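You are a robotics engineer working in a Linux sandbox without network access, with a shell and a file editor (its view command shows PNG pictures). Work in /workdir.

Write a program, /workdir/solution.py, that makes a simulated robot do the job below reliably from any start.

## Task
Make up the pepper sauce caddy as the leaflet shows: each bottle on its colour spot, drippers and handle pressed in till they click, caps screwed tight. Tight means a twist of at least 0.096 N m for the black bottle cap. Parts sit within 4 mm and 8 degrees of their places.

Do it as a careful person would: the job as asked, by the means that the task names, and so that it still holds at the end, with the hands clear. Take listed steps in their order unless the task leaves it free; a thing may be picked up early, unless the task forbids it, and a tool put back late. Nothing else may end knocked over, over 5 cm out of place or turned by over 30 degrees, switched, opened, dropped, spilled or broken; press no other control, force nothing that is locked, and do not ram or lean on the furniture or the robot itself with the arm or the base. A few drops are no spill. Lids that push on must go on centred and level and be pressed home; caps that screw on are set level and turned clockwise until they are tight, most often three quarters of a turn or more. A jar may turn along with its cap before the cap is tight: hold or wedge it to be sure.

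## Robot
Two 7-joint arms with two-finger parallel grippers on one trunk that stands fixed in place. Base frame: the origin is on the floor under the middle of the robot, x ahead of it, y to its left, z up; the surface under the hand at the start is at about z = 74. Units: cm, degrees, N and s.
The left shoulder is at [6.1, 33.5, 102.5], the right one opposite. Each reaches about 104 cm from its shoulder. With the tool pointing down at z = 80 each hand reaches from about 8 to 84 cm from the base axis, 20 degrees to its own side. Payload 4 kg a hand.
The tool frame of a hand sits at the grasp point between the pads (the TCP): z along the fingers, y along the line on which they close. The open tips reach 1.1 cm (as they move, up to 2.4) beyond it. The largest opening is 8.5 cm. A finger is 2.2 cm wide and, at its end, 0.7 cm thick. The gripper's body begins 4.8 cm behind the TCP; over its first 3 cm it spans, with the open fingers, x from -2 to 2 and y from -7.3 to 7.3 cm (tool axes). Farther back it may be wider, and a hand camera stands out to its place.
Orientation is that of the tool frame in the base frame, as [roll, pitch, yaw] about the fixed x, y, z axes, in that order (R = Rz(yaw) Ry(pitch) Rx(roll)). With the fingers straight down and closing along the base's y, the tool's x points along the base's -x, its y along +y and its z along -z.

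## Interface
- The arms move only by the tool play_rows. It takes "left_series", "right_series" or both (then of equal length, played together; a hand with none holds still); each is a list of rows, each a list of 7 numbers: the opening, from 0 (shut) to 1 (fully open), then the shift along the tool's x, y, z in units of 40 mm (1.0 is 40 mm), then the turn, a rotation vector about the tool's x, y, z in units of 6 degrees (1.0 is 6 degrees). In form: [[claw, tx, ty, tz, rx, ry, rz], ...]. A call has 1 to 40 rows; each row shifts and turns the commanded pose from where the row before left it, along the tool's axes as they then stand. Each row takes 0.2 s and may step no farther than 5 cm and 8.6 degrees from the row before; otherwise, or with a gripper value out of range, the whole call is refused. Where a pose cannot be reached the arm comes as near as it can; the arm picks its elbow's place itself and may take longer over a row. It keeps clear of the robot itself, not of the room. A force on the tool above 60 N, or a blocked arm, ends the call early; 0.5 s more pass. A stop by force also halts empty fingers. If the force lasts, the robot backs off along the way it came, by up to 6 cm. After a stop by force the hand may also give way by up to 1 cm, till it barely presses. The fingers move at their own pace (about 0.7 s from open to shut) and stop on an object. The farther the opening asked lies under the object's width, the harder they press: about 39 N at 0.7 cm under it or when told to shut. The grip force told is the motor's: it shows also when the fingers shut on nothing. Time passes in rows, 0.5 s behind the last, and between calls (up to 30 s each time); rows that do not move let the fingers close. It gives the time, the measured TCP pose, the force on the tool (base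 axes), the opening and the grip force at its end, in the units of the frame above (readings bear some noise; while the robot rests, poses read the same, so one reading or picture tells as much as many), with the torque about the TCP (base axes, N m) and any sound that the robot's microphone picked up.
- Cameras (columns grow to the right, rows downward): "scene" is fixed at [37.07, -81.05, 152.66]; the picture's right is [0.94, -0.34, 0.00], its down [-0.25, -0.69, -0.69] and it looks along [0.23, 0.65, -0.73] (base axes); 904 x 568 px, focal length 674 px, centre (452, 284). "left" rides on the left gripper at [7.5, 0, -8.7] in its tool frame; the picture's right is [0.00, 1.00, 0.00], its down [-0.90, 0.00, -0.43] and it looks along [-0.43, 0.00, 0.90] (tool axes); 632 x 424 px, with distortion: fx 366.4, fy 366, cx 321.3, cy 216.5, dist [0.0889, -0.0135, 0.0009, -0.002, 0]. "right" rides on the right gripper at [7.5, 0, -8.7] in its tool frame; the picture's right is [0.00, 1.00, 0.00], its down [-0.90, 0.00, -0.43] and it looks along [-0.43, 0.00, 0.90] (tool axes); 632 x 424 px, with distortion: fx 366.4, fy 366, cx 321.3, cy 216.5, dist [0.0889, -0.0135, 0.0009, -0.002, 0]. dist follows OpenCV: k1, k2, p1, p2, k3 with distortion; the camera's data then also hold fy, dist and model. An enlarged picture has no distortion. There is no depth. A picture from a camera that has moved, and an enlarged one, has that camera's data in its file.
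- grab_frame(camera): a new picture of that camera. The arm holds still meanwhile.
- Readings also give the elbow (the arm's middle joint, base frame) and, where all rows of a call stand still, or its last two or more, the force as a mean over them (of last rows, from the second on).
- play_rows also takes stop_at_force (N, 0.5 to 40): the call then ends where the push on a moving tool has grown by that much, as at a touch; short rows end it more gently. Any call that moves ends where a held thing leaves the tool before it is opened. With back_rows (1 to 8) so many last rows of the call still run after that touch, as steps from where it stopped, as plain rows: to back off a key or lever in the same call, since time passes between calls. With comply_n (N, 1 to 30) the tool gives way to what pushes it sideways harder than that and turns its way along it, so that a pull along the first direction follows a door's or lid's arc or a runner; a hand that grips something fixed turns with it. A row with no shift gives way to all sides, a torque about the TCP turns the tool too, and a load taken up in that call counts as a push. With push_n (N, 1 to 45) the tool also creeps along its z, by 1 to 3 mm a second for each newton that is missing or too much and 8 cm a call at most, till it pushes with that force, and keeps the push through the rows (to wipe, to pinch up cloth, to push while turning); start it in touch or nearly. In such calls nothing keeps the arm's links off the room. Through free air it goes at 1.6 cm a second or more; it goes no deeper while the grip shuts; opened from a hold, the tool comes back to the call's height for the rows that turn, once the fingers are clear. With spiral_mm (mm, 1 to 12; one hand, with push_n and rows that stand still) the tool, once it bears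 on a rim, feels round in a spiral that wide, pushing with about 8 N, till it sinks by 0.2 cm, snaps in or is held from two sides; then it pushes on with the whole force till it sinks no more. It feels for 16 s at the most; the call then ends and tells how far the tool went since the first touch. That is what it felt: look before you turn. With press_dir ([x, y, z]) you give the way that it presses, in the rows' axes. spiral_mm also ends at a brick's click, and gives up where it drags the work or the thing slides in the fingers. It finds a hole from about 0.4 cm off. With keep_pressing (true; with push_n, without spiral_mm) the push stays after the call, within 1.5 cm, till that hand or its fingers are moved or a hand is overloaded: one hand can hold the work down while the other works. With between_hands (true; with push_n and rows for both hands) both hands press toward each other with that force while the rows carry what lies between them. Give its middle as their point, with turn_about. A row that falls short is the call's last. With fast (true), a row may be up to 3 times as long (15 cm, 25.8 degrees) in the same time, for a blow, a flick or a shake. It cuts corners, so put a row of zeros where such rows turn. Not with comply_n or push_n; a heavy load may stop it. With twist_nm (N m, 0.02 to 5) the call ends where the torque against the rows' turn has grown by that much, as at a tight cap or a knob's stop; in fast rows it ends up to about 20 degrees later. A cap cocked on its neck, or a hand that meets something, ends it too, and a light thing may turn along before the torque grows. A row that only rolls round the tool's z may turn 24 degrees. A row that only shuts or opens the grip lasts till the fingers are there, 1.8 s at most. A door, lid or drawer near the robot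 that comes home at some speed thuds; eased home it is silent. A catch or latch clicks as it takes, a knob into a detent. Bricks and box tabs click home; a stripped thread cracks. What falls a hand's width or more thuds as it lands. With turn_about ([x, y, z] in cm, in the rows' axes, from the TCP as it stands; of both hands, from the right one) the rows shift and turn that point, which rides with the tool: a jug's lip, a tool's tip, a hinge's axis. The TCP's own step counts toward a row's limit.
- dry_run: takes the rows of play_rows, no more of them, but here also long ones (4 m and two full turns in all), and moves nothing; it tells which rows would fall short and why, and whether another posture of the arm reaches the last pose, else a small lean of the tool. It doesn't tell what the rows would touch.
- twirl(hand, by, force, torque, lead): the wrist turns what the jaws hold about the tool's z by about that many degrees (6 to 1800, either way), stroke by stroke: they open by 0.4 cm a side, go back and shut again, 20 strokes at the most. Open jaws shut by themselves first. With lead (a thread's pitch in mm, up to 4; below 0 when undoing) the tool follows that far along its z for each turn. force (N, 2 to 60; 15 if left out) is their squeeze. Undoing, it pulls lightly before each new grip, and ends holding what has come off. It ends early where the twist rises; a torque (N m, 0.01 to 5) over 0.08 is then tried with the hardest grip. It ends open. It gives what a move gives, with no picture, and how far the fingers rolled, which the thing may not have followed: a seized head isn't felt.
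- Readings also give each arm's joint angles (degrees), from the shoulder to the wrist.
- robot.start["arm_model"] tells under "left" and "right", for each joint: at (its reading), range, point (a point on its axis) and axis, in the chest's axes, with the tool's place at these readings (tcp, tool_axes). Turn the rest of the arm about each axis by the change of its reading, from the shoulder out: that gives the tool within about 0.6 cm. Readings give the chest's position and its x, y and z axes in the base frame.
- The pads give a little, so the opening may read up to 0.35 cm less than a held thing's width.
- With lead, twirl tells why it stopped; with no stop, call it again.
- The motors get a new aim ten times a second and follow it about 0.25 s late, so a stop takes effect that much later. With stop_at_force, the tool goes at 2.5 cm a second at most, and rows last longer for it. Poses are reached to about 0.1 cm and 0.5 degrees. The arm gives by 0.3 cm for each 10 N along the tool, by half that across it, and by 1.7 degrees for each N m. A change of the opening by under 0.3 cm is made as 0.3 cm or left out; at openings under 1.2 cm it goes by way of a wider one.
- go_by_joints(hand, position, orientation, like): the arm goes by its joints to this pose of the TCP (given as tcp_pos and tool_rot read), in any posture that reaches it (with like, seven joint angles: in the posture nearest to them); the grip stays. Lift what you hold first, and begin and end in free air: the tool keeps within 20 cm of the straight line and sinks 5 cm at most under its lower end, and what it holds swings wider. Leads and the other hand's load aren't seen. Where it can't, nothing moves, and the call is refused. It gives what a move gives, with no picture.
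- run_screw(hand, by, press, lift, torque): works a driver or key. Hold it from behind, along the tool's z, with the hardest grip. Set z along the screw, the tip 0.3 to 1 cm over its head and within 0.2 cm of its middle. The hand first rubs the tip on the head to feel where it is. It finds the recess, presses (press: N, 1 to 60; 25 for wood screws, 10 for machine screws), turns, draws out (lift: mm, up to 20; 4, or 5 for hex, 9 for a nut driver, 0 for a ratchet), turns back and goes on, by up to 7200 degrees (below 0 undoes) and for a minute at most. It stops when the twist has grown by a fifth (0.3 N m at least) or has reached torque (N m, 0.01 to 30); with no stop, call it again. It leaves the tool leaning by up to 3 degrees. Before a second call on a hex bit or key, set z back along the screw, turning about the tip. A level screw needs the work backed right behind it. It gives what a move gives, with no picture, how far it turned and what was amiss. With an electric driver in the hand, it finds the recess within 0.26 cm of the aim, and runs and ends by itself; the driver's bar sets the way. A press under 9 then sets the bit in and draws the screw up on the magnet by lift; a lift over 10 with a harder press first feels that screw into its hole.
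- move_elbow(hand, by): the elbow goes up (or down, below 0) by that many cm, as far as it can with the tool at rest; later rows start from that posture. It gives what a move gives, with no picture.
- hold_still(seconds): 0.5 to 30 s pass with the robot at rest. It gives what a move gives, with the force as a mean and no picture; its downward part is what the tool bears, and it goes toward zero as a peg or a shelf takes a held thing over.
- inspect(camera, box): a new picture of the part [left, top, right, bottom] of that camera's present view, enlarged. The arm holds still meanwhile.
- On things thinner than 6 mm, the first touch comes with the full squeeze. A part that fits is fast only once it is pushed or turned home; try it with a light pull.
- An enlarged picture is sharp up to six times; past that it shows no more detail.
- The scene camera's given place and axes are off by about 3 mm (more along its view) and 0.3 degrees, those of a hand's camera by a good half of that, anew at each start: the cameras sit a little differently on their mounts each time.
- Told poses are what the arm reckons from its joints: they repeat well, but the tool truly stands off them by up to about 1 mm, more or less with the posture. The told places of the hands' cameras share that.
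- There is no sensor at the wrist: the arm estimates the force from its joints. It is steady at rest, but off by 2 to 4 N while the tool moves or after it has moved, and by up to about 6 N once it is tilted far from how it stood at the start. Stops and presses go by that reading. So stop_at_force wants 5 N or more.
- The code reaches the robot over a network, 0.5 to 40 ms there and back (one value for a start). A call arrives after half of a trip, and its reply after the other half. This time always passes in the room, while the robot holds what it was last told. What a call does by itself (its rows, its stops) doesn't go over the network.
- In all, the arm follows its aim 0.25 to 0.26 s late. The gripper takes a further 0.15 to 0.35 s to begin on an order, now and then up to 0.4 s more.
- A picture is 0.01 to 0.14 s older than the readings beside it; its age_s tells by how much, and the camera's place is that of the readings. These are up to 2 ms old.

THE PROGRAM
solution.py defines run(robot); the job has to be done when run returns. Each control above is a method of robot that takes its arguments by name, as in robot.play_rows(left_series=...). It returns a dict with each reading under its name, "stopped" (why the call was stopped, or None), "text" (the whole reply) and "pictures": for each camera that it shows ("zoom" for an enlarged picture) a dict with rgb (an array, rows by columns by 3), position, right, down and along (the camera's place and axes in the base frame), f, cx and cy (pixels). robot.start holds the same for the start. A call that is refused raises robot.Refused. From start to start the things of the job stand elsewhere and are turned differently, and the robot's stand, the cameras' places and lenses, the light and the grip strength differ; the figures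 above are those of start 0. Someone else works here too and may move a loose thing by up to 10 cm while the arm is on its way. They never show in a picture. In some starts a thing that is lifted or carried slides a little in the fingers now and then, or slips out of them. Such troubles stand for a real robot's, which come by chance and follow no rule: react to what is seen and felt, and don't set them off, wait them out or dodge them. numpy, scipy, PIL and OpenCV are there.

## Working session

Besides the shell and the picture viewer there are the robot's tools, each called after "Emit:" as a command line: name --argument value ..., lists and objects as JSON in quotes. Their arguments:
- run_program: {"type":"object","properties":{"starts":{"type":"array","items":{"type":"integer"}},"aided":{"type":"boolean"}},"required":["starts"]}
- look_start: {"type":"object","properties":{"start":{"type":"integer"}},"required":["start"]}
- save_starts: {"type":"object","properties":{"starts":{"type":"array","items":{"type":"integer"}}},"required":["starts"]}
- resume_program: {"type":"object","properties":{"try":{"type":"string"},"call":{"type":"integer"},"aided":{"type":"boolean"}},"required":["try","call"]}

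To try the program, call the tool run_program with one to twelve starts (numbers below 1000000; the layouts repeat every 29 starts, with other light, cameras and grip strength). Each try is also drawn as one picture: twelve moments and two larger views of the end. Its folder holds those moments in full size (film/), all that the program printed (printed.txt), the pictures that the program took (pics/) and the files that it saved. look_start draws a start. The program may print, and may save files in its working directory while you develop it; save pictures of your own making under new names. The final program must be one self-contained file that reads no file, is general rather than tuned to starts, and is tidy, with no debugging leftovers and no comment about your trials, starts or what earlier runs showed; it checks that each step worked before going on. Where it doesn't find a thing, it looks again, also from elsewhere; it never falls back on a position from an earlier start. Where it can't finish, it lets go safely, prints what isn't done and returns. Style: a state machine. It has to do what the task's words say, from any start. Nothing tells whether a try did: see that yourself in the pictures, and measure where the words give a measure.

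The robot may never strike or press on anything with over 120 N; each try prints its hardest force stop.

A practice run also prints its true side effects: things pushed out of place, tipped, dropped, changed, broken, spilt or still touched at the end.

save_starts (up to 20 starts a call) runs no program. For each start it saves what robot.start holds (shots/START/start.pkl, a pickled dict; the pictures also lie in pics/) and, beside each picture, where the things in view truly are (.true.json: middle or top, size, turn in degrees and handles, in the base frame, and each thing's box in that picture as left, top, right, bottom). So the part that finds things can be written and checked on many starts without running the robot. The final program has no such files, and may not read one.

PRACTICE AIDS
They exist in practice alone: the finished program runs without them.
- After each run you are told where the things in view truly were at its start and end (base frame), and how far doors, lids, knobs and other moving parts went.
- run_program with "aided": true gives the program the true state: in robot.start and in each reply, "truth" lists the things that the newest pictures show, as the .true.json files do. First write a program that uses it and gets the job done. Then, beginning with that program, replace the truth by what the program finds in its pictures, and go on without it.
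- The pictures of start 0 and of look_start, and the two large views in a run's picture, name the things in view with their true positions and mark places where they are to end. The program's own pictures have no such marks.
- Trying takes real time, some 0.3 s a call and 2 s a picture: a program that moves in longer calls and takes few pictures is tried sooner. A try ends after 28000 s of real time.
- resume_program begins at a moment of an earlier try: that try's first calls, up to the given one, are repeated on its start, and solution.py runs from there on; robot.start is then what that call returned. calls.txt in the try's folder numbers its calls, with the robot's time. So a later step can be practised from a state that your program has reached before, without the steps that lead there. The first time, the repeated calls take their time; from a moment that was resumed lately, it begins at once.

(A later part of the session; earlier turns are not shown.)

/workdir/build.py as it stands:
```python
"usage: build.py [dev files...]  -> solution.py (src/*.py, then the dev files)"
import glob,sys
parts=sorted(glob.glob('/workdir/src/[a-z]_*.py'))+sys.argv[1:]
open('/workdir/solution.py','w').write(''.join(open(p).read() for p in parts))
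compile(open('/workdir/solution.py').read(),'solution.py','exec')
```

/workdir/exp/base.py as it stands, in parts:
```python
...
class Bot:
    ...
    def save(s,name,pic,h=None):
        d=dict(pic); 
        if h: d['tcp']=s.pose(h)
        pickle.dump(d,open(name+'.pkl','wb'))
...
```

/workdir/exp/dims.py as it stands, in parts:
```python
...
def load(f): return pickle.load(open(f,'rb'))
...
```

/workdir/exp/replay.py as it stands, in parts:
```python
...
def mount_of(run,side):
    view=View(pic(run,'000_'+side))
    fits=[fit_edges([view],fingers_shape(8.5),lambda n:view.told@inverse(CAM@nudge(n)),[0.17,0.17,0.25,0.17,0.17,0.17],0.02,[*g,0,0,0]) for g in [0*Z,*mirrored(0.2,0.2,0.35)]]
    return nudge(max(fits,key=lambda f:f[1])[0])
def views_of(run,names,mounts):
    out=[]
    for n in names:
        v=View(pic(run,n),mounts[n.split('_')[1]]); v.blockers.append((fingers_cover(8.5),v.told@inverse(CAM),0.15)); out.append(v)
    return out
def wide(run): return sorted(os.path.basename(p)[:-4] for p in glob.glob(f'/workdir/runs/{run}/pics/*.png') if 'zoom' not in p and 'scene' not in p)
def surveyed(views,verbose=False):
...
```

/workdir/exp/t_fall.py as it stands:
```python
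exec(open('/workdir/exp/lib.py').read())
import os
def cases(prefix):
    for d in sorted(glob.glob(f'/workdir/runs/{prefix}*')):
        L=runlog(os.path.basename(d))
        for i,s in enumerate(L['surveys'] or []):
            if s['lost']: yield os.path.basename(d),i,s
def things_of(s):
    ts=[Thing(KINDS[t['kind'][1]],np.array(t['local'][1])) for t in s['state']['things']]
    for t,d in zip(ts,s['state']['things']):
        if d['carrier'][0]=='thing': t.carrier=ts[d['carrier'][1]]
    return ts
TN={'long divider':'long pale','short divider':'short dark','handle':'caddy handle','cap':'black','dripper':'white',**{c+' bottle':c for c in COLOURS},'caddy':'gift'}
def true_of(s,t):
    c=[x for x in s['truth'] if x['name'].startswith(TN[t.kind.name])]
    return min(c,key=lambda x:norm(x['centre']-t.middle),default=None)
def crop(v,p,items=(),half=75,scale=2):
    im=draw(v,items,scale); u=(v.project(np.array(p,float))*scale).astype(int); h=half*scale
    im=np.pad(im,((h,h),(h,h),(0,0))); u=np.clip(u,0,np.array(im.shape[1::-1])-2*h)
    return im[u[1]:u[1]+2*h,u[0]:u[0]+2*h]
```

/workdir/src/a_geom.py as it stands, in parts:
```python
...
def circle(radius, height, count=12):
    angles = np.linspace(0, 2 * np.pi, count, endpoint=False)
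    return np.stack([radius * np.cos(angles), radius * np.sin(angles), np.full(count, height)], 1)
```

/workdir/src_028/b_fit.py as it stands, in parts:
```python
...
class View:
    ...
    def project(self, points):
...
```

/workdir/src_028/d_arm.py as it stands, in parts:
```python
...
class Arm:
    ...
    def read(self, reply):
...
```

```bash
cd /workdir; cat src/e_kinds.py src/f_find.py
```

```text
# ----------------------------------------------------------------------------
# Kinds of things: how each is told in a picture and where it may be gripped
# ----------------------------------------------------------------------------

class Grip:
    """Where the fingertips stand in a part's frame, and the width that they close on."""

    def __init__(self, tips, width):
        self.tips, self.width = tips, width
        self.pose = tips @ shift(z=-finger_tip(width))


class Kind:
    """marks: groups of (look, points at one height); period: the turn after which it looks the same;
    grips: for the standing part; rests: the ways it can lie, from the least fallen on."""

    def __init__(self, name, shape, marks=(), period=180, grips=(), rests=()):
        self.name, self.shape, self.marks, self.period = name, shape, marks, period
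        self.grips, self.rests = grips, rests
        self.turns = np.array([turn(z=yaw) for yaw in range(0, 360, period or 15)])
        self.outline = np.vstack(shape.clouds())
        self.foot = self.outline[self.outline[:, 2] < 0.15]
        self.height = self.outline[:, 2].max()
        self.radius = norm(self.outline[:, :2]).max()
        self.middle = self.height / 2 * Z
        self.flip = shift(z=self.height) @ turn(x=180)
        self.skin = np.vstack(shape.clouds(3))
        inner = np.random.default_rng(0).uniform(self.outline.min(0), self.outline.max(0), (600, 3))
        self.body = inner[shape.hides(inner, inner + 1e-3, -0.15)][:16]


class Rest:
    """A way for a fallen part to lie, so turned that a hand that leans toward -x can turn it further up.

    The fingers close along y on width, with their tips at one of the points; levers are the grips that turn it."""

    def __init__(self, pose, width, points, levers=((0, -45), (180, 45))):
        def grip(point, yaw, pitch):
            tips = shift(*point) @ shift(z=0.9 * np.sin(np.radians(abs(pitch)))) @ upright(yaw, pitch)
            return Grip(inverse(pose) @ tips, width)

        self.pose, self.levers = pose, [grip(point, *lever) for point in points for lever in levers if point[0] <= 0]
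        self.grips = [grip(point, yaw, pitch) for point in points for yaw in (0, 180) for pitch in range(-60, 61, 15)]


def toppled(height, middle):
    """The pose of a part that lies with its top toward -x and its axis at that height."""
    return shift(z=height) @ turn(y=-90) @ shift(z=-middle)


def border(half_x, half_y, height):
    xs, ys = np.linspace(-half_x, half_x, 9), np.linspace(-half_y, half_y, 7)
    return np.vstack([lattice(xs, ys[[0, -1]], [height]), lattice(xs[[0, -1]], ys, [height])])


def round_grips(width, height, rise, pitches):
    """Grips from all sides; leaning fingers stay higher by rise times the lean's tangent."""
    return [Grip(shift(z=height + rise * np.tan(np.radians(abs(pitch)))) @ upright(yaw, pitch), width)
            for yaw in range(0, 360, 15) for pitch in pitches]


def bottle_kind(colour):
    marks = [("solid", border(1.6, 1.6, 1.5)), ("solid", border(1.6, 1.6, 6.0)), ("clear", border(2.9, 2.9, 6.0)),
             (colour, circle(0.8, 7.0))]
    return Kind(colour + " bottle", bottle_shape(), marks, 90,
                round_grips(2.2, COLLAR + 0.2, 0.8, (0, -12, 12, -24, 24, -33, 33)),
                [Rest(toppled(2.1, 5.0), 4.2, [(0, 0, 0.7), (2.6, 0, 0.7)]),
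                 Rest(toppled(2.7, 5.0) @ turn(z=45), 5.45, [(0, 0, 1.3), (2.6, 0, 1.3)])])


def divider_kind(name, half, slot_on_top, places):
    grips = [Grip(shift(x, 0, 2.7) @ upright(yaw, pitch), 0.8)
             for x in places for yaw in (0, 180) for pitch in (0, -10, 10, -20, 20)]
    middle, end = PLATE_HEIGHT / 2, half - 2.6
    on_end = Rest(toppled(half, middle), 0.8, [(-0.3, 0, half + end - 0.5)], [(0, -45)])
    upside_down = Rest(shift(z=PLATE_HEIGHT) @ turn(x=180), 0.8, [(-end, 0, 1.8)])
    flat = Rest(shift(z=0.4) @ turn(x=-90) @ shift(z=-middle), PLATE_HEIGHT, [(-end, 0, 0.2), (end, 0, 0.2)])
    return Kind(name, divider_shape(half, slot_on_top), (), 180, grips, [on_end, upside_down, flat])


COLOURS = ("brown", "green", "yellow", "red")
BOTTLES = {colour: bottle_kind(colour) for colour in COLOURS}
LEAFLET = Kind("leaflet", leaflet_shape(),
               [("white", lattice([0.577 * z], np.linspace(-20, 20, 21), [z])) for z in (1.0, 5.0)]
               + [("clear", lattice([-1.0], np.linspace(-20, 20, 21), [0])),
                  ("clear", lattice([1.7], [-23.5, -22.3, 22.3, 23.5], [3.0]))], 360)
STRIP = Kind("wooden strip", strip_shape(), [("pine", border(8.3, 1.4, 1.2)), ("clear", border(9.9, 2.9, 1.2))])
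RACK = Kind("rack", rack_shape(),
            [("solid", border(8.8, 5.3, 0.4)), ("clear", border(10.4, 6.9, 0.4)),
             ("pine", border(8.5, 1, 2.4) + RACK_PITCH * Y)], 360)
CADDY = Kind("caddy", caddy_shape(),
             [("cedar", border(5.7, 5.45, RIM)), ("solid", border(8.0, 5.3, 0.4)), ("clear", border(9.5, 6.9, 0.4))],
             180, [Grip(shift(0, y, RIM - 2.6) @ upright(yaw, pitch), 1.0)
                   for y in (-5.45, 5.45) for yaw in (0, 180) for pitch in (0, -15, 15)])
LONG = divider_kind("long divider", 5.9, True, [0])
SHORT = divider_kind("short divider", 5.34, False, [-2, 2])
DIVIDERS = (LONG, SHORT)
HANDLE = Kind("handle", handle_shape(), (), 180,
              [Grip(shift(z=BAR) @ upright(yaw, pitch, roll) @ shift(z=1.3), 1.8)
               for yaw in (0, 180) for pitch in (0, -12, 12) for roll in (-20, 20, -28, 28)],
              [Rest(turn(y=1.6) @ toppled(0.7, BAR / 2) @ turn(z=90), 1.0, lattice([-3, 4], [-SOCKET, SOCKET], [0.2]),
                    [(0, -45), (0, -30), (180, 60), (180, 45), (180, 30)])])
IN_RACK = {kind: shift(0, y, RACK_FLOOR) for kind, y in ((LONG, -RACK_PITCH), (SHORT, 0), (HANDLE, RACK_PITCH))}
LEANS_IN_RACK = [shift(z=1) @ turn(x=angle) @ shift(z=-1) for angle in (-7, 7, -3.5, 3.5)]
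DRIPPER = Kind("dripper", dripper_shape(), [("white", circle(0.6, 1.4)), ("clear", circle(1.8, 1.2))], 0,
               round_grips(2.1, PLUG + 0.2, 0.4, (0, -10, 10, -20, 20)),
               [Rest(toppled(1.0, 1.2), 2.1, [(0, 0, 0.2)])])
CAP = Kind("cap", cap_shape(), [("black", circle(0.9, 2.9)), ("solid", circle(0.9, 0.4)), ("clear", circle(2.2, 2.0))],
           0, round_grips(CAP_WIDTH, 1.4, 0, (0, -10, 10, -20, 20)),
           [Rest(toppled(CAP_WIDTH / 2, 1.9), CAP_WIDTH, [(0, 0, 0.4)])])


class Thing:
    """A thing on the table, in a hand, or on another thing that it then moves with."""

    def __init__(self, kind, pose, carrier=None):
        self.kind, self.carrier, self.local = kind, carrier, pose

    @property
    def pose(self):
        return self.carrier.pose @ self.local if self.carrier else self.local

    @property
    def middle(self):
        return apply(self.pose, self.kind.middle)

    def stands(self):
        return self.pose[2, 2] > 0.95

    def is_on_edge(self):
        """Whether it is a loose divider that stands on its foot, or leans on something from there."""
        return self.kind in DIVIDERS and self.carrier is None and self.pose[2, 2] > 0.3 > abs(self.pose[2, 0])

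    def is_top_up(self):
        return self.stands() or self.is_on_edge()

    def sits_in(self, seat, along, up):
        """Whether it is in a seat, or no farther than given along the seat's x and above it."""
        off = inverse(seat) @ self.pose
        is_square = not self.kind.period or abs(wrap(heading(off), self.kind.period)) < 8
        return is_square and off[2, 2] > 0.99 and (np.abs(off[:3, 3]) < (along, 0.5, up)).all()

    def grips(self):
        """A fallen part may be taken in any way that leaves the fingers' line about level."""
        if self.is_top_up():
            return self.kind.grips
        grips = [Grip(turned @ grip.tips, grip.width)
                 for turned in self.kind.turns for rest in self.kind.rests for grip in rest.grips]
        ups, slope = [self.pose[2] @ grip.pose for grip in grips], 0.6 if self.kind.period else 0.14
        return [grip for grip, up in zip(grips, ups) if up[2] < -0.45 and abs(up[1]) < slope]

    def rests_on(self, other):
        """Whether this is the other thing or is carried by it."""
        return self is other or isinstance(self.carrier, Thing) and self.carrier.rests_on(other)

    def put(self, pose, carrier):
        self.carrier, self.local = carrier, inverse(carrier.pose) @ pose if carrier else pose


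# ----------------------------------------------------------------------------
# Finding things in wide pictures of the table
# ----------------------------------------------------------------------------

# Colours as measured against the table's: log red / green, log blue / green, and the spread of each.
TINTS = {"grey": (0.39, 0.02, 0.12, 0.1), "cedar": (0.79, -0.32, 0.12, 0.14), "pine": (0.63, -0.36, 0.1, 0.14),
         "red": (1.45, -0.08, 0.36, 0.2), "brown": (0.68, -0.1, 0.2, 0.14), "yellow": (0.58, -1.4, 0.16, 0.55),
         "green": (-0.03, -0.75, 0.18, 0.32)}


def tones_of(view):
    """For each pixel, measured against the table: log red / green, log blue / green and log brightness."""
    top = lattice(np.arange(30, 85, 1.5), np.arange(-55, 55, 1.5), [TABLE])
    table = np.median(view.sample(np.vstack([view.project(top[view.sees(top)]), view.centre])[None])[0], 0)
    ratio = np.log((cv2.GaussianBlur(view.rgb, (0, 0), 0.8) + 4) / (table + 4))
    return ratio[..., 0] - ratio[..., 1], ratio[..., 2] - ratio[..., 1], ratio.mean(2)


def likeness(tones, look):
    """How well each pixel matches a look."""
    red, blue, light = tones
    if look == "solid":
        return np.clip(np.maximum((np.hypot(red, blue) - 0.1) / 0.15, (-0.7 - light) / 0.3), 0, 1)
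    if look == "dark wood":
        return likeness(tones, "solid") * np.clip(np.maximum((-0.4 - light) / 0.5, (blue + 0.28) / 0.12), 0, 1)
    if look == "white":
        return likeness(tones, "grey") * np.clip((light + 0.05) / 0.25, 0, 1)
    if look == "black":
        return np.maximum(likeness(tones, "grey") * np.clip(-light / 0.3, 0, 1), np.clip((-0.9 - light) / 0.3, 0, 1))
    a, b, da, db = TINTS[look]
    return np.exp(-(((red - a) / da) ** 2 + ((blue - b) / db) ** 2) ** 2 / 6)


class Survey:
    """Searches several views for a kind's marks; what has been found is left out of later searches."""

    STEP = 0.4
    XS, YS = np.arange(24, 108, STEP), np.arange(-64, 64, STEP)

    def __init__(self, views):
        self.views = [view.seen_from(np.eye(4)) for view in views]
        self.tones = [tones_of(view) for view in views]
        self.unexplained = [np.ones(view.rgb.shape[:2], np.uint8) for view in views]
        for view, mask in zip(views, self.unexplained):
            for shape, pose, _ in view.blockers:
                self.blank(view, mask, shape, pose)

    @staticmethod
    def blank(view, mask, shape, pose):
        for cloud in shape.clouds(5):
            hull = cv2.convexHull(np.rint(view.project(apply(pose, cloud))).astype(np.int32))
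            cv2.fillConvexPoly(mask, hull, 0)
            cv2.polylines(mask, [hull], True, 0, 5)

    def explain(self, thing):
        for view, mask in zip(self.views, self.unexplained):
            self.blank(view, mask, thing.kind.shape, thing.pose)
            view.blockers.append((thing.kind.shape, thing.pose, 0.1))

    def evidence(self, look, height):
        """A map of how well the views agree on that look at that height over the table."""
        points = np.stack(np.broadcast_arrays(self.XS[:, None], self.YS, TABLE + height), -1)
        name, maps = "solid" if look == "clear" else look, []
        for view, tones, mask in zip(self.views, self.tones, self.unexplained):
            pixels = view.project(points).astype(np.float32)
            maps.append([cv2.remap(image, pixels, None, cv2.INTER_LINEAR) for image in (likeness(tones, name), mask)])
        values, seen = np.moveaxis(maps, 1, 0)
        if name != "solid":
            return (values * seen).sum(0) / (seen.sum(0) + 0.3)
        hull = np.where(seen.any(0), np.where(seen, values, 1).min(0), 0.3)
        return 1 - hull if look == "clear" else hull

    def places(self, kind, count):
        """The best few places for a kind by its marks, as (score, pose)."""
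        maps = [self.evidence(look, points[0, 2]).astype(np.float32) for look, points in kind.marks]
        yaws = np.arange(0, kind.period or 1, 4.0 if kind.radius > 5 else 10.0)
        best, best_yaw = np.zeros((2, len(self.XS), len(self.YS)))
        for yaw in yaws:
            score = 1.0
            for evidence, (look, points) in zip(maps, kind.marks):
                cells = np.rint(apply(turn(z=yaw), points)[:, :2] / self.STEP).astype(int)
                half = np.abs(cells).max()
                kernel = np.zeros((2 * half + 1,) * 2, np.float32)
                np.add.at(kernel, tuple((cells + half).T), 1 / len(cells))
                share = cv2.filter2D(evidence, -1, kernel, borderType=cv2.BORDER_REPLICATE)
                score = score * (share ** 2 if look == "clear" else share)
            best, best_yaw = np.maximum(best, score), np.where(score > best, yaw, best_yaw)
        smooth, found = cv2.GaussianBlur(best, (0, 0), 0.8), []
        for _ in range(count):
            i, j = np.unravel_index(smooth.argmax(), smooth.shape)
            found.append((float(best[i, j]), shift(self.XS[i], self.YS[j], TABLE) @ turn(z=best_yaw[i, j])))
            cv2.circle(smooth, (int(j), int(i)), int(min(kind.radius + 0.8, 4) / self.STEP), 0, -1)
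        return found

    def refine(self, kind, pose):
        """Fits a kind's edges near a pose on the table; gives the support and the pose."""
        def pose_of(n):
            return pose @ shift(n[0], n[1]) @ turn(z=n[2])
        spread = [0.3, 0.3, min(8.0, 25 / kind.radius) if kind.period else 1e-3]
        numbers, support, _ = fit_edges(self.views, kind.shape, pose_of, spread, 0.06)
        return support, pose_of(numbers)

    def find(self, kind):
        """The pose of the likeliest thing of this kind that is not yet explained, if there is one."""
        places = self.places(kind, 3)
        turns = (0, -25, 25) if kind.period == 90 else (0, 180) if kind is RACK else (0,)
        fits = [(score, *self.refine(kind, pose @ turn(z=by))) for score, pose in places for by in turns
                if score >= max(0.2, 0.6 * places[0][0])]
        _, support, pose = max(fits, key=lambda fit: fit[0] * fit[1], default=(0, 0, None))
        return pose if support > 0.3 else None

    def spots(self, caddy):
        """Where each colour's spot lies in the caddy."""
        cells = [np.array([x, y, FLOOR]) for x, y in mirrored(CELL, CELL)]
        match = np.zeros((len(cells), len(COLOURS)))
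        for (i, cell), (j, colour) in itertools.product(enumerate(cells), enumerate(COLOURS)):
            points = apply(caddy.pose, cell + circle(0.5, 0.15))
            values = [view.sample(view.project(points)[None], likeness(tones, colour))[0][view.sees(points)]
                      for view, tones in zip(self.views, self.tones)]
            match[i, j] = np.concatenate(values + [[0]]).mean()
        order = max(itertools.permutations(range(len(cells))), key=lambda o: match[o, range(len(o))].sum())
        if np.sort(match[order, range(len(order))])[1] < 0.3:
            raise Trouble("the colour spots are not plain to see")
        return {colour: cells[i] for colour, i in zip(COLOURS, order)}
```

```bash
cd /workdir; python3 build.py; md5sum solution.py; cat exp/replay.py; cat exp/ed.py; ls runs | tail -5; ls shots | wc -l
```

```text
46f79e2254e7a3b32d6eaa4bd7db9ffb  solution.py
"offline views from an unaided run's saved pictures"
exec(open('/workdir/exp/t_fall.py').read())
def pic(run,name):
    d=json.load(open(f'/workdir/runs/{run}/pics/{name}.json')); d['rgb']=np.array(Image.open(f'/workdir/runs/{run}/pics/{name}.png').convert('RGB')); return d
CAM=frame((7.5,0,-8.7),Rotation.from_matrix(np.array([[0,1,0],[-0.9,0,-0.43],[-0.43,0,0.9]]).T).as_matrix())
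def mount_of(run,side):
    view=View(pic(run,'000_'+side))
    fits=[fit_edges([view],fingers_shape(8.5),lambda n:view.told@inverse(CAM@nudge(n)),[0.17,0.17,0.25,0.17,0.17,0.17],0.02,[*g,0,0,0]) for g in [0*Z,*mirrored(0.2,0.2,0.35)]]
    return nudge(max(fits,key=lambda f:f[1])[0])
def views_of(run,names,mounts):
    out=[]
    for n in names:
        v=View(pic(run,n),mounts[n.split('_')[1]]); v.blockers.append((fingers_cover(8.5),v.told@inverse(CAM),0.15)); out.append(v)
    return out
def wide(run): return sorted(os.path.basename(p)[:-4] for p in glob.glob(f'/workdir/runs/{run}/pics/*.png') if 'zoom' not in p and 'scene' not in p)
def surveyed(views,verbose=False):
    survey,things=Survey(views),[]
    for kind in [LEAFLET, CADDY, RACK, STRIP, *list(BOTTLES.values())[::-1]] + [CAP] * 4 + [DRIPPER] * 4:
        pose=survey.find(kind)
        if verbose: print(kind.name,[(round(s,2),p[:2,3]) for s,p in survey.places(kind,2)],None if pose is None else (pose[:2,3],round(survey.refine(kind,pose)[0],2)))
        if pose is None: continue
        found=[Thing(kind,pose)]
        if kind is RACK: found+=[Thing(p,h,found[0]) for p,h in IN_RACK.items()]
        for t in found: survey.explain(t)
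        things+=found
    return things
def sub(f,a,b,n=1):
    s=open(f).read(); assert s.count(a)>=1,(f,a); open(f,'w').write(s.replace(a,b) if n==0 else s.replace(a,b,n))
def between(f,a,b,new):
    s=open(f).read(); i=s.index(a); j=s.index(b,i) if b else len(s); open(f,'w').write(s[:i]+new+s[j:])
A,B,C,D,K,F,G,J=['/workdir/src/'+n for n in 'a_geom.py b_fit.py c_shapes.py d_arm.py e_kinds.py f_find.py g_plan.py h_job.py'.split()]
DEV='/workdir/exp/dev.py'
030_start49
030_start50
030_start51
030_start52
030_start53
35
```

```bash
cd /workdir; cat src/c_shapes.py; cat src/f_lost.py
```

```text
# ----------------------------------------------------------------------------
# The kit's parts (each with its origin in the middle of its foot) and the hand
# ----------------------------------------------------------------------------

FLOOR, RIM = 0.8, 5.2                       # heights in the caddy
CELL = 2.7                                  # a colour spot lies this far from both dividers
SOCKET, SOCKET_TOP = 7.4, 3.4
PLATE_HEIGHT = 4.4
RACK_FLOOR, RACK_PITCH = 0.4, 4.5
COLLAR, MOUTH = 9.5, 11.2                   # heights on a bottle
PLUG, FLANGE_TOP, NOZZLE_TOP = 0.8, 1.6, 2.0
CAP_HEIGHT, CAP_WIDTH = 3.2, 3.0
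BAR = 15.0                                  # height of the handle's bar over its feet
LEAFLET_SLOPE = np.array([0.577, 0, 1])


def caddy_shape():
    shape = Shape(0.4)
    inner, groove = 4.955, 0.465
    for signs in mirrored(1, 1):
        m = np.array([*signs, 1])
        shape.line(*m * [(6.0, 0, RIM), (6.0, groove, RIM), (inner, groove, RIM), (inner, inner, RIM),
                         (groove, inner, RIM), (groove, 5.45, RIM), (0, 5.45, RIM)])
        shape.line(*m * [(0, 5.95, RIM), (6.4, 5.95, RIM), (6.4, 0, RIM)])
        shape.line(*m * [(6.4, 5.95, FLOOR), (8.6, 5.95, FLOOR), (8.6, 1.6, FLOOR)])
        shape.line(*m * [(6.4, 1.6, SOCKET_TOP), (8.6, 1.6, SOCKET_TOP), (8.6, 0, SOCKET_TOP)])
        shape.line(*m * [(inner, groove, RIM), (inner, groove, FLOOR), (inner, inner, FLOOR),
                         (groove, inner, FLOOR), (groove, inner, RIM)])
        for on_floor, on_wall in ((1.617, 1.27), (1.17, 0.87)):
            shape.ring(m * (CELL, CELL, FLOOR + 0.02), on_floor)
            shape.ring(m * (CELL, 5.98, 3.05), on_wall, X, Z)
        shape.box(m * (inner, groove, 0), m * (6.4, 5.95, RIM))
        shape.box(m * (groove, inner, 0), m * (6.4, 5.95, RIM))
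    for side in (-1, 1):
        shape.box((side * 6.0, -5.95, 0), (side * 6.4, 5.95, RIM))
        shape.box((-6.4, side * 5.45, 0), (6.4, side * 5.95, RIM))
        shape.box((side * 6.4, -1.6, 0), (side * 8.6, 1.6, SOCKET_TOP))
        shape.ring((side * SOCKET, 0, SOCKET_TOP), 0.567)
    shape.box((-8.6, -5.95, 0), (8.6, 5.95, FLOOR))
    return shape


def divider_shape(half, slot_on_top):
    shape = Shape(0.2)
    thick, top, slot = 0.405, PLATE_HEIGHT, 0.465
    for signs in mirrored(1, 1):
        m = np.array([*signs, 1])
        inner = 0.6 if slot_on_top else 0.0
        shape.line(*m * [(inner, thick, top), (half, thick, top), (half, thick, 0), (0.6, thick, 0)])
    for side in (-1, 1):
        across = [(half, top), (half, 0)] + [(0.6, top)] * slot_on_top
        for x, z in across:
            shape.line((side * x, -thick, z), (side * x, thick, z))
            shape.line((side * x, -0.7 * thick, z), (side * x, 0.7 * thick, z))
        shape.box((side * slot, -thick, 0), (side * half, thick, top))
        mouth, y = top if slot_on_top else 0.0, side * thick
        shape.line((-slot, y, mouth), (-slot, y, top / 2), (slot, y, top / 2), (slot, y, mouth))
    low = 0 if slot_on_top else top / 2
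    shape.box((-half, -thick, low), (half, thick, low + top / 2))
    return shape


def rack_shape():
    shape = Shape(0.5)
    shape.block((-9.5, -6, 0), (9.5, 6, RACK_FLOOR))
    shape.block((-9.5, 3, 0), (9.5, 6, 2.4))
    for side in (-1, 1):
        shape.ring((side * SOCKET, RACK_PITCH, 2.4), 0.6)
        for middle in (-RACK_PITCH, 0):
            shape.block((-7, middle + side * 0.5, 0), (7, middle + side * 1.1, 1.6))
    return shape


def strip_shape():
    shape = Shape(0.5)
    shape.block((-9, -2, 0), (9, 2, 1.2))
    return shape


def leaflet_shape():
    """A sheet that leans back from its lower edge."""
    shape = Shape(1.0)
    top = LEAFLET_SLOPE * 25.7
    shape.line(top - 21 * Y, -21 * Y, 21 * Y, top + 21 * Y)
    for height in np.arange(0, top[2], 1.5):
        shape.box(LEAFLET_SLOPE * height - 21 * Y, (top[0] + 8, 21, height + 1.5))
    return shape


def handle_shape():
    shape = Shape(0.35)
    for side in (-1, 1):
        x = side * SOCKET
        shape.rod((x, 0, 0.2), (x, 0, BAR - 0.9), 0.49)
        shape.ring((side * 8.1, 0, BAR), 0.9, Y, Z)
        shape.ring((x, 0, 0.15), 0.48, count=60)
        shape.box((x - 0.33, -0.33, 0), (x + 0.33, 0.33, BAR))
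        shape.box((x - 0.45, -0.15, 0), (x + 0.45, 0.15, BAR))
        shape.box((x - 0.15, -0.45, 0), (x + 0.15, 0.45, BAR))
    shape.rod((-8.1, 0, BAR), (8.1, 0, BAR), 0.9)
    shape.box((-8.1, -0.63, BAR - 0.63), (8.1, 0.63, BAR + 0.63))
    return shape


def bottle_shape():
    shape = Shape(0.2)
    for quarter in range(4):
        side = turn(z=90 * quarter)
        shape.line(*apply(side, [(2.115, -1.52, 2.95), (2.115, 1.52, 2.95), (2.115, 1.52, 5.85),
                                 (2.115, -1.52, 5.85), (2.115, -1.52, 2.95)]))
        shape.rod(*apply(side, [(1.62, 1.62, 0.8), (1.62, 1.62, 7.0)]), 0.46)
    for radius in (0.7, 1.1):
        shape.ring((0, 0, MOUTH), radius)
        shape.rod((0, 0, COLLAR + 0.1), (0, 0, MOUTH), radius)
    shape.ring((0, 0, COLLAR), 1.346)
    shape.box((-2.1, -1.6, 0), (2.1, 1.6, 7.3))
    shape.box((-1.6, -2.1, 0), (1.6, 2.1, 7.3))
    shape.drum(1.7, 0, 8.3)
    shape.glass = [(1.35, 8.3, COLLAR), (1.1, COLLAR, MOUTH)]
    return shape


def dripper_shape():
    shape = Shape(0.12)
    for height, radius in ((PLUG, 1.058), (FLANGE_TOP, 1.058), (FLANGE_TOP, 0.5), (NOZZLE_TOP, 0.305),
                           (NOZZLE_TOP, 0.127), (0.12, 0.645)):
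        shape.ring((0, 0, height), radius)
    shape.rod((0, 0, PLUG), (0, 0, FLANGE_TOP), 1.058)
    shape.drum(1.058, PLUG, FLANGE_TOP)
    shape.drum(0.645, 0.12, PLUG)
    shape.drum(0.3, 0, NOZZLE_TOP)
    return shape


def cap_shape():
    shape = Shape(0.15)
    for height, radius in ((0, 1.484), (CAP_HEIGHT - 0.16, 1.452), (CAP_HEIGHT, 1.365)):
        shape.ring((0, 0, height), radius)
    shape.rod((0, 0, 0), (0, 0, 2.8), 1.483)
    shape.drum(1.45, 0, CAP_HEIGHT - 0.17)
    return shape


def finger_tip(width):
    """How far the fingertips reach beyond the TCP at this opening."""
    return np.sqrt(5.75 ** 2 - (width / 2 - 0.55) ** 2) - 3.3


def fingers_shape(width):
    """The fingers as the hand's camera sees them, in the tool's frame."""
    shape = Shape(0.15)
    pad, tip = width / 2 + 0.02, finger_tip(width)
    for side in (-1, 1):
        m = np.array([1, side, 1])
        for back in (0.155, 0.67):
            shape.line(*m * [(1.1, pad + back, tip - 3.74), (1.1, pad + back, tip - 0.3)])
        shape.line(*m * [(1.1, pad + 0.155, tip - 3.74), (1.1, pad + 0.67, tip - 3.74)])
        shape.line(*m * [(0.87, pad + 0.1, tip), (0.87, pad + 0.65, tip)])
        shape.line(*m * [(-1.08, pad, tip - 0.6), (-1.08, pad, tip - 3.2)])
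        shape.line(*m * [(0.7, pad, tip), (-0.7, pad, tip)])
    return shape


def fingers_cover(width):
    """What the fingers hide from the hand's camera."""
    shape = Shape(1.0)
    pad, tip = width / 2, finger_tip(width)
    for side in (-1, 1):
        m = np.array([1, side, 1])
        shape.box(m * (-1.1, pad, tip - 3.8), m * (1.1, pad + 0.7, tip))
        shape.box(m * (-0.8, pad + 0.6, tip - 4.0), m * (0.8, pad + 1.5, tip - 0.8))
        shape.box(m * (-2.0, pad + 0.15, -8.0), m * (2.0, 7.5, tip - 3.6))
    return shape


@functools.lru_cache(None)
def hand_balls(width):
    """The hand as balls (x, y, z, radius) in the tool's frame."""
    pad, tip = width / 2, finger_tip(width)
    swing = np.arctan2(4.4, 3.7) - np.arccos((pad - 0.55) / 5.75)
    knuckle = np.array([3.06 + 3.17 * np.cos(swing + 0.12), -8.35 - 3.17 * np.sin(swing + 0.12)])
    links = [((pad + 0.38, tip - 0.38), (pad + 0.38, tip - 3.4), 0.72, 0.4),
             ((pad + 0.9, tip - 1.5), (pad + 2.2, tip - 4.8), 0.4, 0.6),
             ((pad + 2.57, tip - 5.1), knuckle, 0.7, 0.65),
             ((pad + 0.77, tip - 4.45), (1.32, -7.75), 1.35, 0.6),
             (knuckle, (3.06, -8.35), 0.9, 0.7)]
    balls = [(side_x * x, side_y * y, z, radius) for a, b, x, radius in links
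             for y, z in np.linspace(a, b, 4) for side_x, side_y in mirrored(1, 1)]
    balls += [(0, y, -8.4, 2.2) for y in (-2, 0, 2)] + [(0, 0, z, 3.9) for z in range(-12, -33, -4)]
    balls += [(8.2, 0, -10.2, 3.0), (5, 0, -11.5, 1.5), (-4.5, 0, -11.5, 2.9)]
    balls += [(6, y, -17, 2.2) for y in (-3, 0, 3)]
    return np.array(balls)


def told_by_slot(views, kind, pose):
    """The pose; flipped if it is a divider's and its face shows the slot on the other side."""
    def plainness(pose):
        total = 0.0
        for view in views:
            eye = apply(inverse(pose), view.eye)
            heights = np.linspace(0.4, 1.8, 6) + PLATE_HEIGHT / 2 * (kind is LONG)
            points = apply(pose, lattice([-1.1, 0, 1.1], [0.4 * np.sign(eye[1])], heights)).reshape(3, -1, 3)
            left, slot, right = view.sample(view.project(points), np.log(view.rgb + 10))
            contrast = np.minimum(norm(slot - left), norm(slot - right)) * view.sees(points[1])
            total += unit(eye)[1] ** 2 * contrast.mean()
        return total

    return pose @ kind.flip if kind in DIVIDERS and plainness(pose @ kind.flip) > plainness(pose) + 0.02 else pose


def any_attitude(view, part):
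    """The support and the pose of a small round part that is about where it should be, but may lie in any way."""
    def fit(tilt, yaw):
        def pose_of(n):
            return shift(*part.middle) @ nudge(n) @ turn(z=yaw) @ turn(y=tilt) @ shift(*-part.kind.middle)
        numbers, support, _ = fit_edges([view], part.kind.shape, pose_of, [0.15, 0.15, 0.06, 7, 7, 7])
        return support - 0.2, pose_of(numbers)

    return max((fit(tilt, yaw) for tilt in range(0, 181, 30) for yaw in range(0, 360, 30 if tilt % 180 else 360)),
               key=lambda pair: pair[0])


class Lookout(Survey):
    """Searches for a part that has fallen and may lie in any way, on the table or on the known things."""

    FARTHEST = 100.0        # beyond this x no hand reaches the table
    LEVELS = np.arange(0.2, 6.5, 0.4)
    TILTS = ((0, 0), (25, 0), (-25, 0), (0, 22), (0, -22))

    def __init__(self, views, known, look):
        super().__init__(views)
        self.known, self.open = known, [mask.copy() for mask in self.unexplained]
        for thing in known:
            self.explain(thing)
            if thing.kind.height > self.LEVELS[-1]:
                for view, mask in zip(views, self.open):
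                    self.blank(view, mask, thing.kind.shape, thing.pose)
        self.known_edges = []
        self.fields = [self.field_of(view, likeness(tones, look), mask)
                       for view, tones, mask in zip(self.views, self.tones, self.unexplained)]

    @staticmethod
    def agreement(edges, directions):
        """How well edges, given as vectors at twice their normal's angle, run along directions in a picture."""
        du, dv = unit(directions).T
        return edges[..., 0] * (dv * dv - du * du) - edges[..., 1] * 2 * du * dv

    @staticmethod
    def nearness(points, near, within=35):
        return 1 / (1 + (norm(points[..., :2] - near[:2]) / within) ** 2)

    def field_of(self, view, alike, unexplained):
        """For each pixel: the nearby edges that no known thing accounts for, how far it has the part's look,
        and how far that is unexplained. Also notes how plainly the edges of the known things show."""
        smooth = cv2.GaussianBlur(view.rgb, (0, 0), 0.8)
        per_cm = view.focal[0] / max(20, view.eye[2] - TABLE)
        patch = np.ones((int(4 * per_cm) * 2 + 1,) * 2, np.uint8)
        beyond_the_table = cv2.morphologyEx(unexplained * (alike > 0.3), cv2.MORPH_OPEN, patch)
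        alike = alike * (1 - cv2.dilate(beyond_the_table, patch[::2, ::2]))
        layers = np.dstack([smooth, 60 * cv2.GaussianBlur(alike, (0, 0), 1.2)])
        dy, dx = np.array(np.gradient(layers, axis=(0, 1))) * 120 / (60 + smooth.mean(2, keepdims=True))
        doubled = np.stack([(dx * dx - dy * dy).sum(2), 2 * (dx * dy).sum(2)], -1)
        edges = (doubled / (norm(doubled)[..., None] + 8.0 ** 2)).astype(np.float32)
        dashes = []
        for thing in self.known:
            shape, eye = thing.kind.shape, apply(inverse(thing.pose), view.eye)
            points, tangents = shape.edges(eye)
            ends = points[:, None] + tangents[:, None] * [[-0.6], [0.6]] * shape.spacing
            dashes.append(apply(thing.pose, ends[~shape.hides(points, eye)]))
        dashes = np.vstack(dashes)
        ends = view.project(dashes)
        across = unit(ends[:, 1] - ends[:, 0])[:, ::-1] * [1, -1]
        beside = view.sample(ends.mean(1) + np.arange(-2, 3)[:, None, None] * across, edges)
        seen = view.inside(ends).all(1)
        self.known_edges.append((dashes.mean(1)[seen], self.agreement(beside, ends[:, 1] - ends[:, 0]).max(0)[seen]))
        cv2.polylines(edges, np.rint(ends).astype(np.int32), False, 0, 3)
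        nearby = 0.245 * per_cm * cv2.GaussianBlur(edges, (0, 0), 0.35 * per_cm)
        return np.dstack([nearby, alike, alike * unexplained]).astype(np.float32)

    def cover(self, kind, pose):
        """How well the known edges that a part in this pose would hide, away from its own, are hidden indeed."""
        back, showing = inverse(pose), []
        for view, (points, plainness) in zip(self.views, self.known_edges):
            eye = apply(back, view.eye)
            own, behind = kind.shape.edges(eye)[0], kind.shape.hides(apply(back, points), eye, -0.1)
            own = view.project(apply(pose, own[~kind.shape.hides(own, eye)]))
            showing.extend(plainness[behind][(norm(view.project(points[behind])[:, None] - own) > 3.5).all(1)])
        return (1 - np.maximum(np.array(showing) - 0.1, 0).sum() / (len(showing) + 12)) ** 2

    def likely_spots(self, near, count):
        """Places that have the part's look in all views, the unexplained and the near ones first."""
        spots, merits = lattice(self.XS[::2], self.YS[::2], [TABLE]), []
        for height in (0.8, 2.5):
            pixels = [view.project(spots + height * Z).reshape(len(self.XS[::2]), -1, 2) for view in self.views]
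            seen = np.array([view.sample(at, mask) * view.inside(at)
                             for view, at, mask in zip(self.views, pixels, self.open)], bool)
            looks = np.array([view.sample(at, field[..., 2:])
                              for view, at, field in zip(self.views, pixels, self.fields)])
            merits.append(looks[..., 0].min(0, where=seen, initial=1) * (seen.sum(0) > 1)
                          * (0.3 + looks[..., 1].max(0, where=seen, initial=0)))
        merits = np.max(merits, 0).ravel() * self.nearness(spots, near, 12) * (spots[:, 0] < self.FARTHEST)
        return spots[np.argsort(-merits)[:count]]

    def ground(self):
        """A map of how high the known things are, as far as a part could lie on them."""
        heights = np.zeros((len(self.XS), len(self.YS)))
        for thing in self.known:
            i, j = np.nonzero(np.hypot(self.XS[:, None] - thing.pose[0, 3], self.YS - thing.pose[1, 3])
                              < thing.kind.radius)
            points = np.stack(np.broadcast_arrays(self.XS[i, None], self.YS[j, None], TABLE + self.LEVELS), -1)
            inside = thing.kind.shape.distance(apply(inverse(thing.pose), points)) < 0
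            heights[i, j] = np.maximum(heights[i, j], (inside * (self.LEVELS + 0.2)).max(1))
        return heights

    def match(self, kind, pose, shifts):
        """How well the pictures bear out a part's edges and its look in a pose, for each of some shifts of it."""
        sums, counts, count = np.zeros((3, len(shifts))), np.zeros((2, len(shifts))), 40
        for view, field, is_open in zip(self.views, self.fields, self.open):
            eye = apply(inverse(pose), view.eye - shifts[0])
            points, tangents = kind.shape.edges(eye)
            shown = np.flatnonzero(~kind.shape.hides(points, eye))
            if not len(shown):
                continue
            shown = shown[np.linspace(0, len(shown) - 1, count).astype(int)]
            pixels = view.project(shifts[:, None] + apply(pose, np.vstack([points[shown], kind.body])))
            ahead = view.project(shifts[0] + apply(pose, points[shown] + 0.1 * tangents[shown]))
            seen = view.sample(pixels, is_open) * view.inside(pixels)
            values = view.sample(pixels, field) * seen[..., None]
            along = np.clip(self.agreement(values[:, :count], ahead - pixels[0, :count]), -0.3, 1)
            sums += [along.sum(1), *values[:, count:, 2:].sum(1).T]
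            counts += [seen[:, :count].sum(1), seen[:, count:].sum(1)]
        edges, look, fresh = sums / (counts[[0, 1, 1]] + [[count], [2], [2]])
        return np.array([edges, look ** 2 * (1 + fresh) / 2])

    def guesses(self, kind, near, count):
        """The likeliest few poses, from dropping the part in many attitudes onto many spots."""
        spots, ground, found = self.likely_spots(near, 450), self.ground(), []
        attitudes = [turn(*tilt) @ rest for rest in [np.eye(4)] + [r.pose for r in kind.rests] for tilt in self.TILTS]
        for attitude in attitudes + [turn(x=45)] * (kind in DIVIDERS):
            for yaw in np.arange(0, 360, min(30, 70 / norm(kind.outline - kind.middle).max())):
                pose = frame(rotation=(turn(z=yaw) @ attitude)[:3, :3]) @ shift(*-kind.body[0])
                under = apply(pose, kind.skin)
                cells = np.rint((spots[:, None, :2] + under[:, :2] - (self.XS[0], self.YS[0])) / self.STEP)
                i, j = np.moveaxis(np.clip(cells, 0, np.array(ground.shape) - 1).astype(int), -1, 0)
                shifts = spots + np.outer((ground[i, j] - under[:, 2]).max(1), Z)
                scores = self.match(kind, pose, shifts).prod(0) * self.nearness(spots, near)
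                for _ in range(2):
                    best = scores.argmax()
                    found.append((scores[best], shift(*shifts[best]) @ pose))
                    scores[norm(shifts - shifts[best]) < 4] = 0
        found = sorted(found, key=lambda pair: -pair[0])[:10 * count]
        return [pose for _, pose in sorted(found, key=lambda pair: -pair[0] * self.cover(kind, pair[1]))[:count]]

    def rate(self, kind, pose, near, spread, is_likely=False):
        """Fits a part's edges near a pose, with the doubt in level axes; gives a score and the pose.

        In a slot or seat most of its edges fall on known ones, so there the support alone may speak for it."""
        middle = shift(*apply(pose, kind.middle))

        def pose_of(n):
            return middle @ nudge(n) @ inverse(middle) @ pose
        numbers, support, _ = fit_edges(self.views, kind.shape, pose_of, spread, 0.06)
        found = pose_of(numbers)
        edges, look = self.match(kind, found, np.zeros((1, 3)))[:, 0]
        score = look * max(support * edges, is_likely * 2 * (support - 0.42))
        return score * self.cover(kind, found) * self.nearness(middle[:3, 3], near), found

    def locate(self, part, likely):
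        """The pose of a part, if it is in sight: one of the likely ones, upright on the table, or fallen."""
        kind, near = part.kind, part.middle
        fits = [self.rate(kind, pose, near, [0.3, 0.3, 0.15, 1.5, 1.5, 2], True) for pose in likely]
        standing = self.find(kind) if kind.marks else None
        if standing is not None:
            fits.append(self.rate(kind, standing, near, [0.1, 0.1, 0.001, 0.001, 0.001, 2]))
        fallen = [self.rate(kind, pose, near, [0.35, 0.35, 0.25, 6, 6, 5]) for pose in self.guesses(kind, near, 16)]
        fallen += [self.rate(kind, best_of(fallen) @ change, near, [0.2, 0.2, 0.15, 4, 4, 3])
                   for change in (np.eye(4), kind.flip, turn(z=15), turn(z=-15))]
        score, pose = max(fallen, key=lambda fit: fit[0])
        if kind in DIVIDERS and pose[:3, 2] @ part.pose[:3, 2] < 0:
            pose = pose @ kind.flip
        pose = shift(z=max(0, TABLE - apply(pose, kind.outline)[:, 2].min())) @ told_by_slot(self.views, kind, pose)
        has_stood = kind.marks and part.stands() and part.pose[2, 3] < TABLE + 0.5
        score, pose = max(fits + [(score * (0.6 if has_stood else 0.8), pose)], key=lambda fit: fit[0])
        return pose if score > 0.03 else None
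```

```bash
cd /workdir; head -30 exp/t_fall.py; cat > exp/t_cov.py <<'EOF'
exec(open('/workdir/exp/replay.py').read())
np.set_printoptions(precision=1,suppress=True)
import sys
for run in sys.argv[1:]:
    names=wide(run)[:10]; print(run,names)
    m={s:mount_of(run,s) for s in ('left','right')}
    views=views_of(run,names,m)
    surveyed(views,True)
EOF
python3 exp/t_cov.py 029_start17 029_start22 2>&1 | cut -c1-200
```

```text
exec(open('/workdir/exp/lib.py').read())
import os
def cases(prefix):
    for d in sorted(glob.glob(f'/workdir/runs/{prefix}*')):
        L=runlog(os.path.basename(d))
        for i,s in enumerate(L['surveys'] or []):
            if s['lost']: yield os.path.basename(d),i,s
def things_of(s):
    ts=[Thing(KINDS[t['kind'][1]],np.array(t['local'][1])) for t in s['state']['things']]
    for t,d in zip(ts,s['state']['things']):
        if d['carrier'][0]=='thing': t.carrier=ts[d['carrier'][1]]
    return ts
TN={'long divider':'long pale','short divider':'short dark','handle':'caddy handle','cap':'black','dripper':'white',**{c+' bottle':c for c in COLOURS},'caddy':'gift'}
def true_of(s,t):
    c=[x for x in s['truth'] if x['name'].startswith(TN[t.kind.name])]
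    return min(c,key=lambda x:norm(x['centre']-t.middle),default=None)
def crop(v,p,items=(),half=75,scale=2):
    im=draw(v,items,scale); u=(v.project(np.array(p,float))*scale).astype(int); h=half*scale
    im=np.pad(im,((h,h),(h,h),(0,0))); u=np.clip(u,0,np.array(im.shape[1::-1])-2*h)
    return im[u[1]:u[1]+2*h,u[0]:u[0]+2*h]
029_start17 ['000_left', '000_right', '003_right', '007_right', '011_right', '017_left', '021_left', '024_left', '028_left', '032_left']
leaflet [(0.52, array([80.4,  4.8])), (0.14, array([78.8,  8.8]))] (array([80.6,  5.5]), 0.78)
caddy [(0.86, array([50. , 14.8])), (0.27, array([46.8, 17.6]))] (array([49.9, 14.9]), 0.74)
rack [(0.62, array([68.4, 41.2])), (0.32, array([ 64. , -17.2]))] (array([68.7, 41.2]), 0.67)
wooden strip [(0.93, array([ 59.6, -17.2])), (0.47, array([ 59.6, -12.8]))] (array([ 59.8, -17.1]), 0.73)
red bottle [(0.65, array([72.8, 12. ])), (0.02, array([49.2, 57.6]))] (array([72.9, 11.8]), 0.61)
yellow bottle [(0.59, array([54.8, 41.2])), (0.01, array([52. , 39.6]))] (array([54.7, 41.3]), 0.64)
green bottle [(0.55, array([54.4, 31.6])), (0.01, array([54. , 34.8]))] (array([54.6, 31.6]), 0.58)
brown bottle [(0.53, array([49.2, 58. ])), (0.1, array([ 56.8, -57.2]))] (array([49.4, 57.7]), 0.73)
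cap [(0.72, array([ 46.4, -15.2])), (0.73, array([ 36.4, -16.8]))] (array([ 36.6, -16.7]), 0.7)
cap [(0.72, array([ 46.4, -15.2])), (0.76, array([ 52.4, -15.2]))] (array([ 52.1, -15.1]), 0.67)
cap [(0.72, array([ 46.4, -15.2])), (0.13, array([38.4, -2. ]))] (array([ 46.5, -15.2]), 0.64)
cap [(0.13, array([38.4, -2. ])), (0.11, array([ 33.6, -56. ]))] None
dripper [(0.95, array([72. , -5.2])), (0.96, array([63.2,  2.4]))] (array([63.3,  2.5]), 0.66)
dripper [(0.95, array([72. , -5.2])), (0.93, array([ 68.8, -11.6]))] (array([72.1, -5.1]), 0.63)
dripper [(0.93, array([ 68.8, -11.6])), (0.9, array([ 46.4, -31.6]))] (array([ 46.6, -31.7]), 0.66)
dripper [(0.93, array([ 68.8, -11.6])), (0.12, array([ 70.4, -12. ]))] (array([ 69. , -11.6]), 0.6)
029_start22 ['000_left', '000_right', '003_right', '007_right', '010_right', '017_left', '021_left', '024_left', '028_left', '032_left']
leaflet [(0.46, array([79.6,  0.8])), (0.17, array([77.6,  4.4]))] (array([79.7,  0.9]), 0.64)
caddy [(0.77, array([47.2, -5.6])), (0.24, array([51.2, -4.8]))] (array([47.1, -5.4]), 0.56)
rack [(0.62, array([67.2, 27.6])), (0.32, array([ 64. , -27.2]))] (array([66.7, 27.4]), 0.46)
wooden strip [(0.94, array([ 60. , -27.2])), (0.47, array([ 60. , -22.8]))] (array([ 60.1, -27.2]), 0.73)
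red bottle [(0.55, array([54.4, 29.2])), (0.01, array([54.8, 26. ]))] (array([54.4, 29.1]), 0.47)
yellow bottle [(0.52, array([53.6, 38.4])), (0.03, array([52. , 35.6]))] (array([53.4, 38.4]), 0.51)
green bottle [(0.43, array([63.2, 12.8])), (0.04, array([61.6, 21.2]))] (array([63.4, 12.9]), 0.48)
brown bottle [(0.09, array([34. ,  9.2])), (0.07, array([93.6, 62.4]))] None
cap [(0.92, array([ 59.6, -40.8])), (0.86, array([41.6,  5.2]))] (array([ 59.6, -40.8]), 0.7)
cap [(0.86, array([41.6,  5.2])), (0.76, array([ 42. , -30.8]))] (array([ 42.1, -30.7]), 0.72)
cap [(0.86, array([41.6,  5.2])), (0.77, array([ 51.2, -26. ]))] (array([41.4,  5. ]), 0.6)
cap [(0.77, array([ 51.2, -26. ])), (0.19, array([32.8, 12. ]))] (array([ 51.3, -25.8]), 0.62)
dripper [(0.94, array([ 65.2, -12.8])), (0.96, array([68.8,  2. ]))] (array([ 65.2, -12.9]), 0.61)
dripper [(0.96, array([68.8,  2. ])), (0.93, array([71.2, 11.6]))] (array([ 34.9, -10.2]), 0.87)
dripper [(0.96, array([68.8,  2. ])), (0.93, array([71.2, 11.6]))] (array([68.8,  1.9]), 0.55)
dripper [(0.93, array([71.2, 11.6])), (0.09, array([71.6, 13.2]))] (array([71.4, 11.7]), 0.48)
```

```bash
cd /workdir; python3 - <<'EOF'
import json,glob,os,numpy as np
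rows=[]
for d in sorted(glob.glob('shots/*'),key=lambda p:int(os.path.basename(p))):
    fs=glob.glob(d+'/pics/*scene.true.json')
    if not fs: continue
    t=json.load(open(fs[0]))
    if d.endswith('/0'): print(json.dumps(t)[:600])
    rows.append((int(os.path.basename(d)),t))
import pickle; pickle.dump(rows,open('tmp/truths.pkl','wb'))
print([r[0] for r in rows])
EOF
```

```text
{"time_s": 0.0, "things": [{"name": "gift caddy", "centre": [51.1, -21.5, 76.6], "size": [17.2, 11.9, 5.2], "yaw": -168.0, "tilt": 0, "foot_top_z": [74.0, 79.2], "box": [337, 287, 479, 408]}, {"name": "long pale divider", "centre": [73.3, 18.0, 76.6], "size": [11.8, 0.8, 4.4], "yaw": -86.0, "tilt": 0, "foot_top_z": [74.4, 78.8], "box": [444, 131, 473, 183]}, {"name": "short dark divider", "centre": [77.8, 18.3, 76.6], "size": [10.7, 0.8, 4.4], "yaw": -86.0, "tilt": 0, "foot_top_z": [74.4, 78.8], "box": [466, 127, 494, 175]}, {"name": "red sauce bottle", "centre": [52.6, 28.5, 79.6], "size": [4
[0, 1, 2, 3, 4, 5, 6, 7, 8, 9, 10, 11, 12, 13, 14, 87, 88, 89, 90, 91, 92, 93, 94, 95, 96, 97, 98, 99, 100, 101, 116, 117, 118, 119, 120]
```

```bash
cd /workdir; cat > exp/t_cov2.py <<'EOF'
exec(open('/workdir/exp/replay.py').read())
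import sys
rows=[]
for run,p in (('029_start17',(38.3,-1.9,75.5)),('029_start22',(32.6,9,78))):
    names=wide(run)[:10]
    m={s:mount_of(run,s) for s in ('left','right')}
    views=views_of(run,names,m)
    ims=[]
    for n,v in zip(names,views):
        im=np.ascontiguousarray(v.rgb.astype(np.uint8)); u=v.project(np.array(p,float))
        cv2.circle(im,(int(u[0]),int(u[1])),25,(255,0,255),2); cv2.putText(im,n,(5,25),0,0.9,(255,0,0),2)
        ims.append(cv2.resize(im,(379,254),interpolation=cv2.INTER_AREA))
    rows+= [np.hstack(ims[:5]),np.hstack(ims[5:])]
Image.fromarray(np.vstack(rows)).save('tmp/cov.png')
EOF
python3 exp/t_cov2.py
```

```text
(no output)
```

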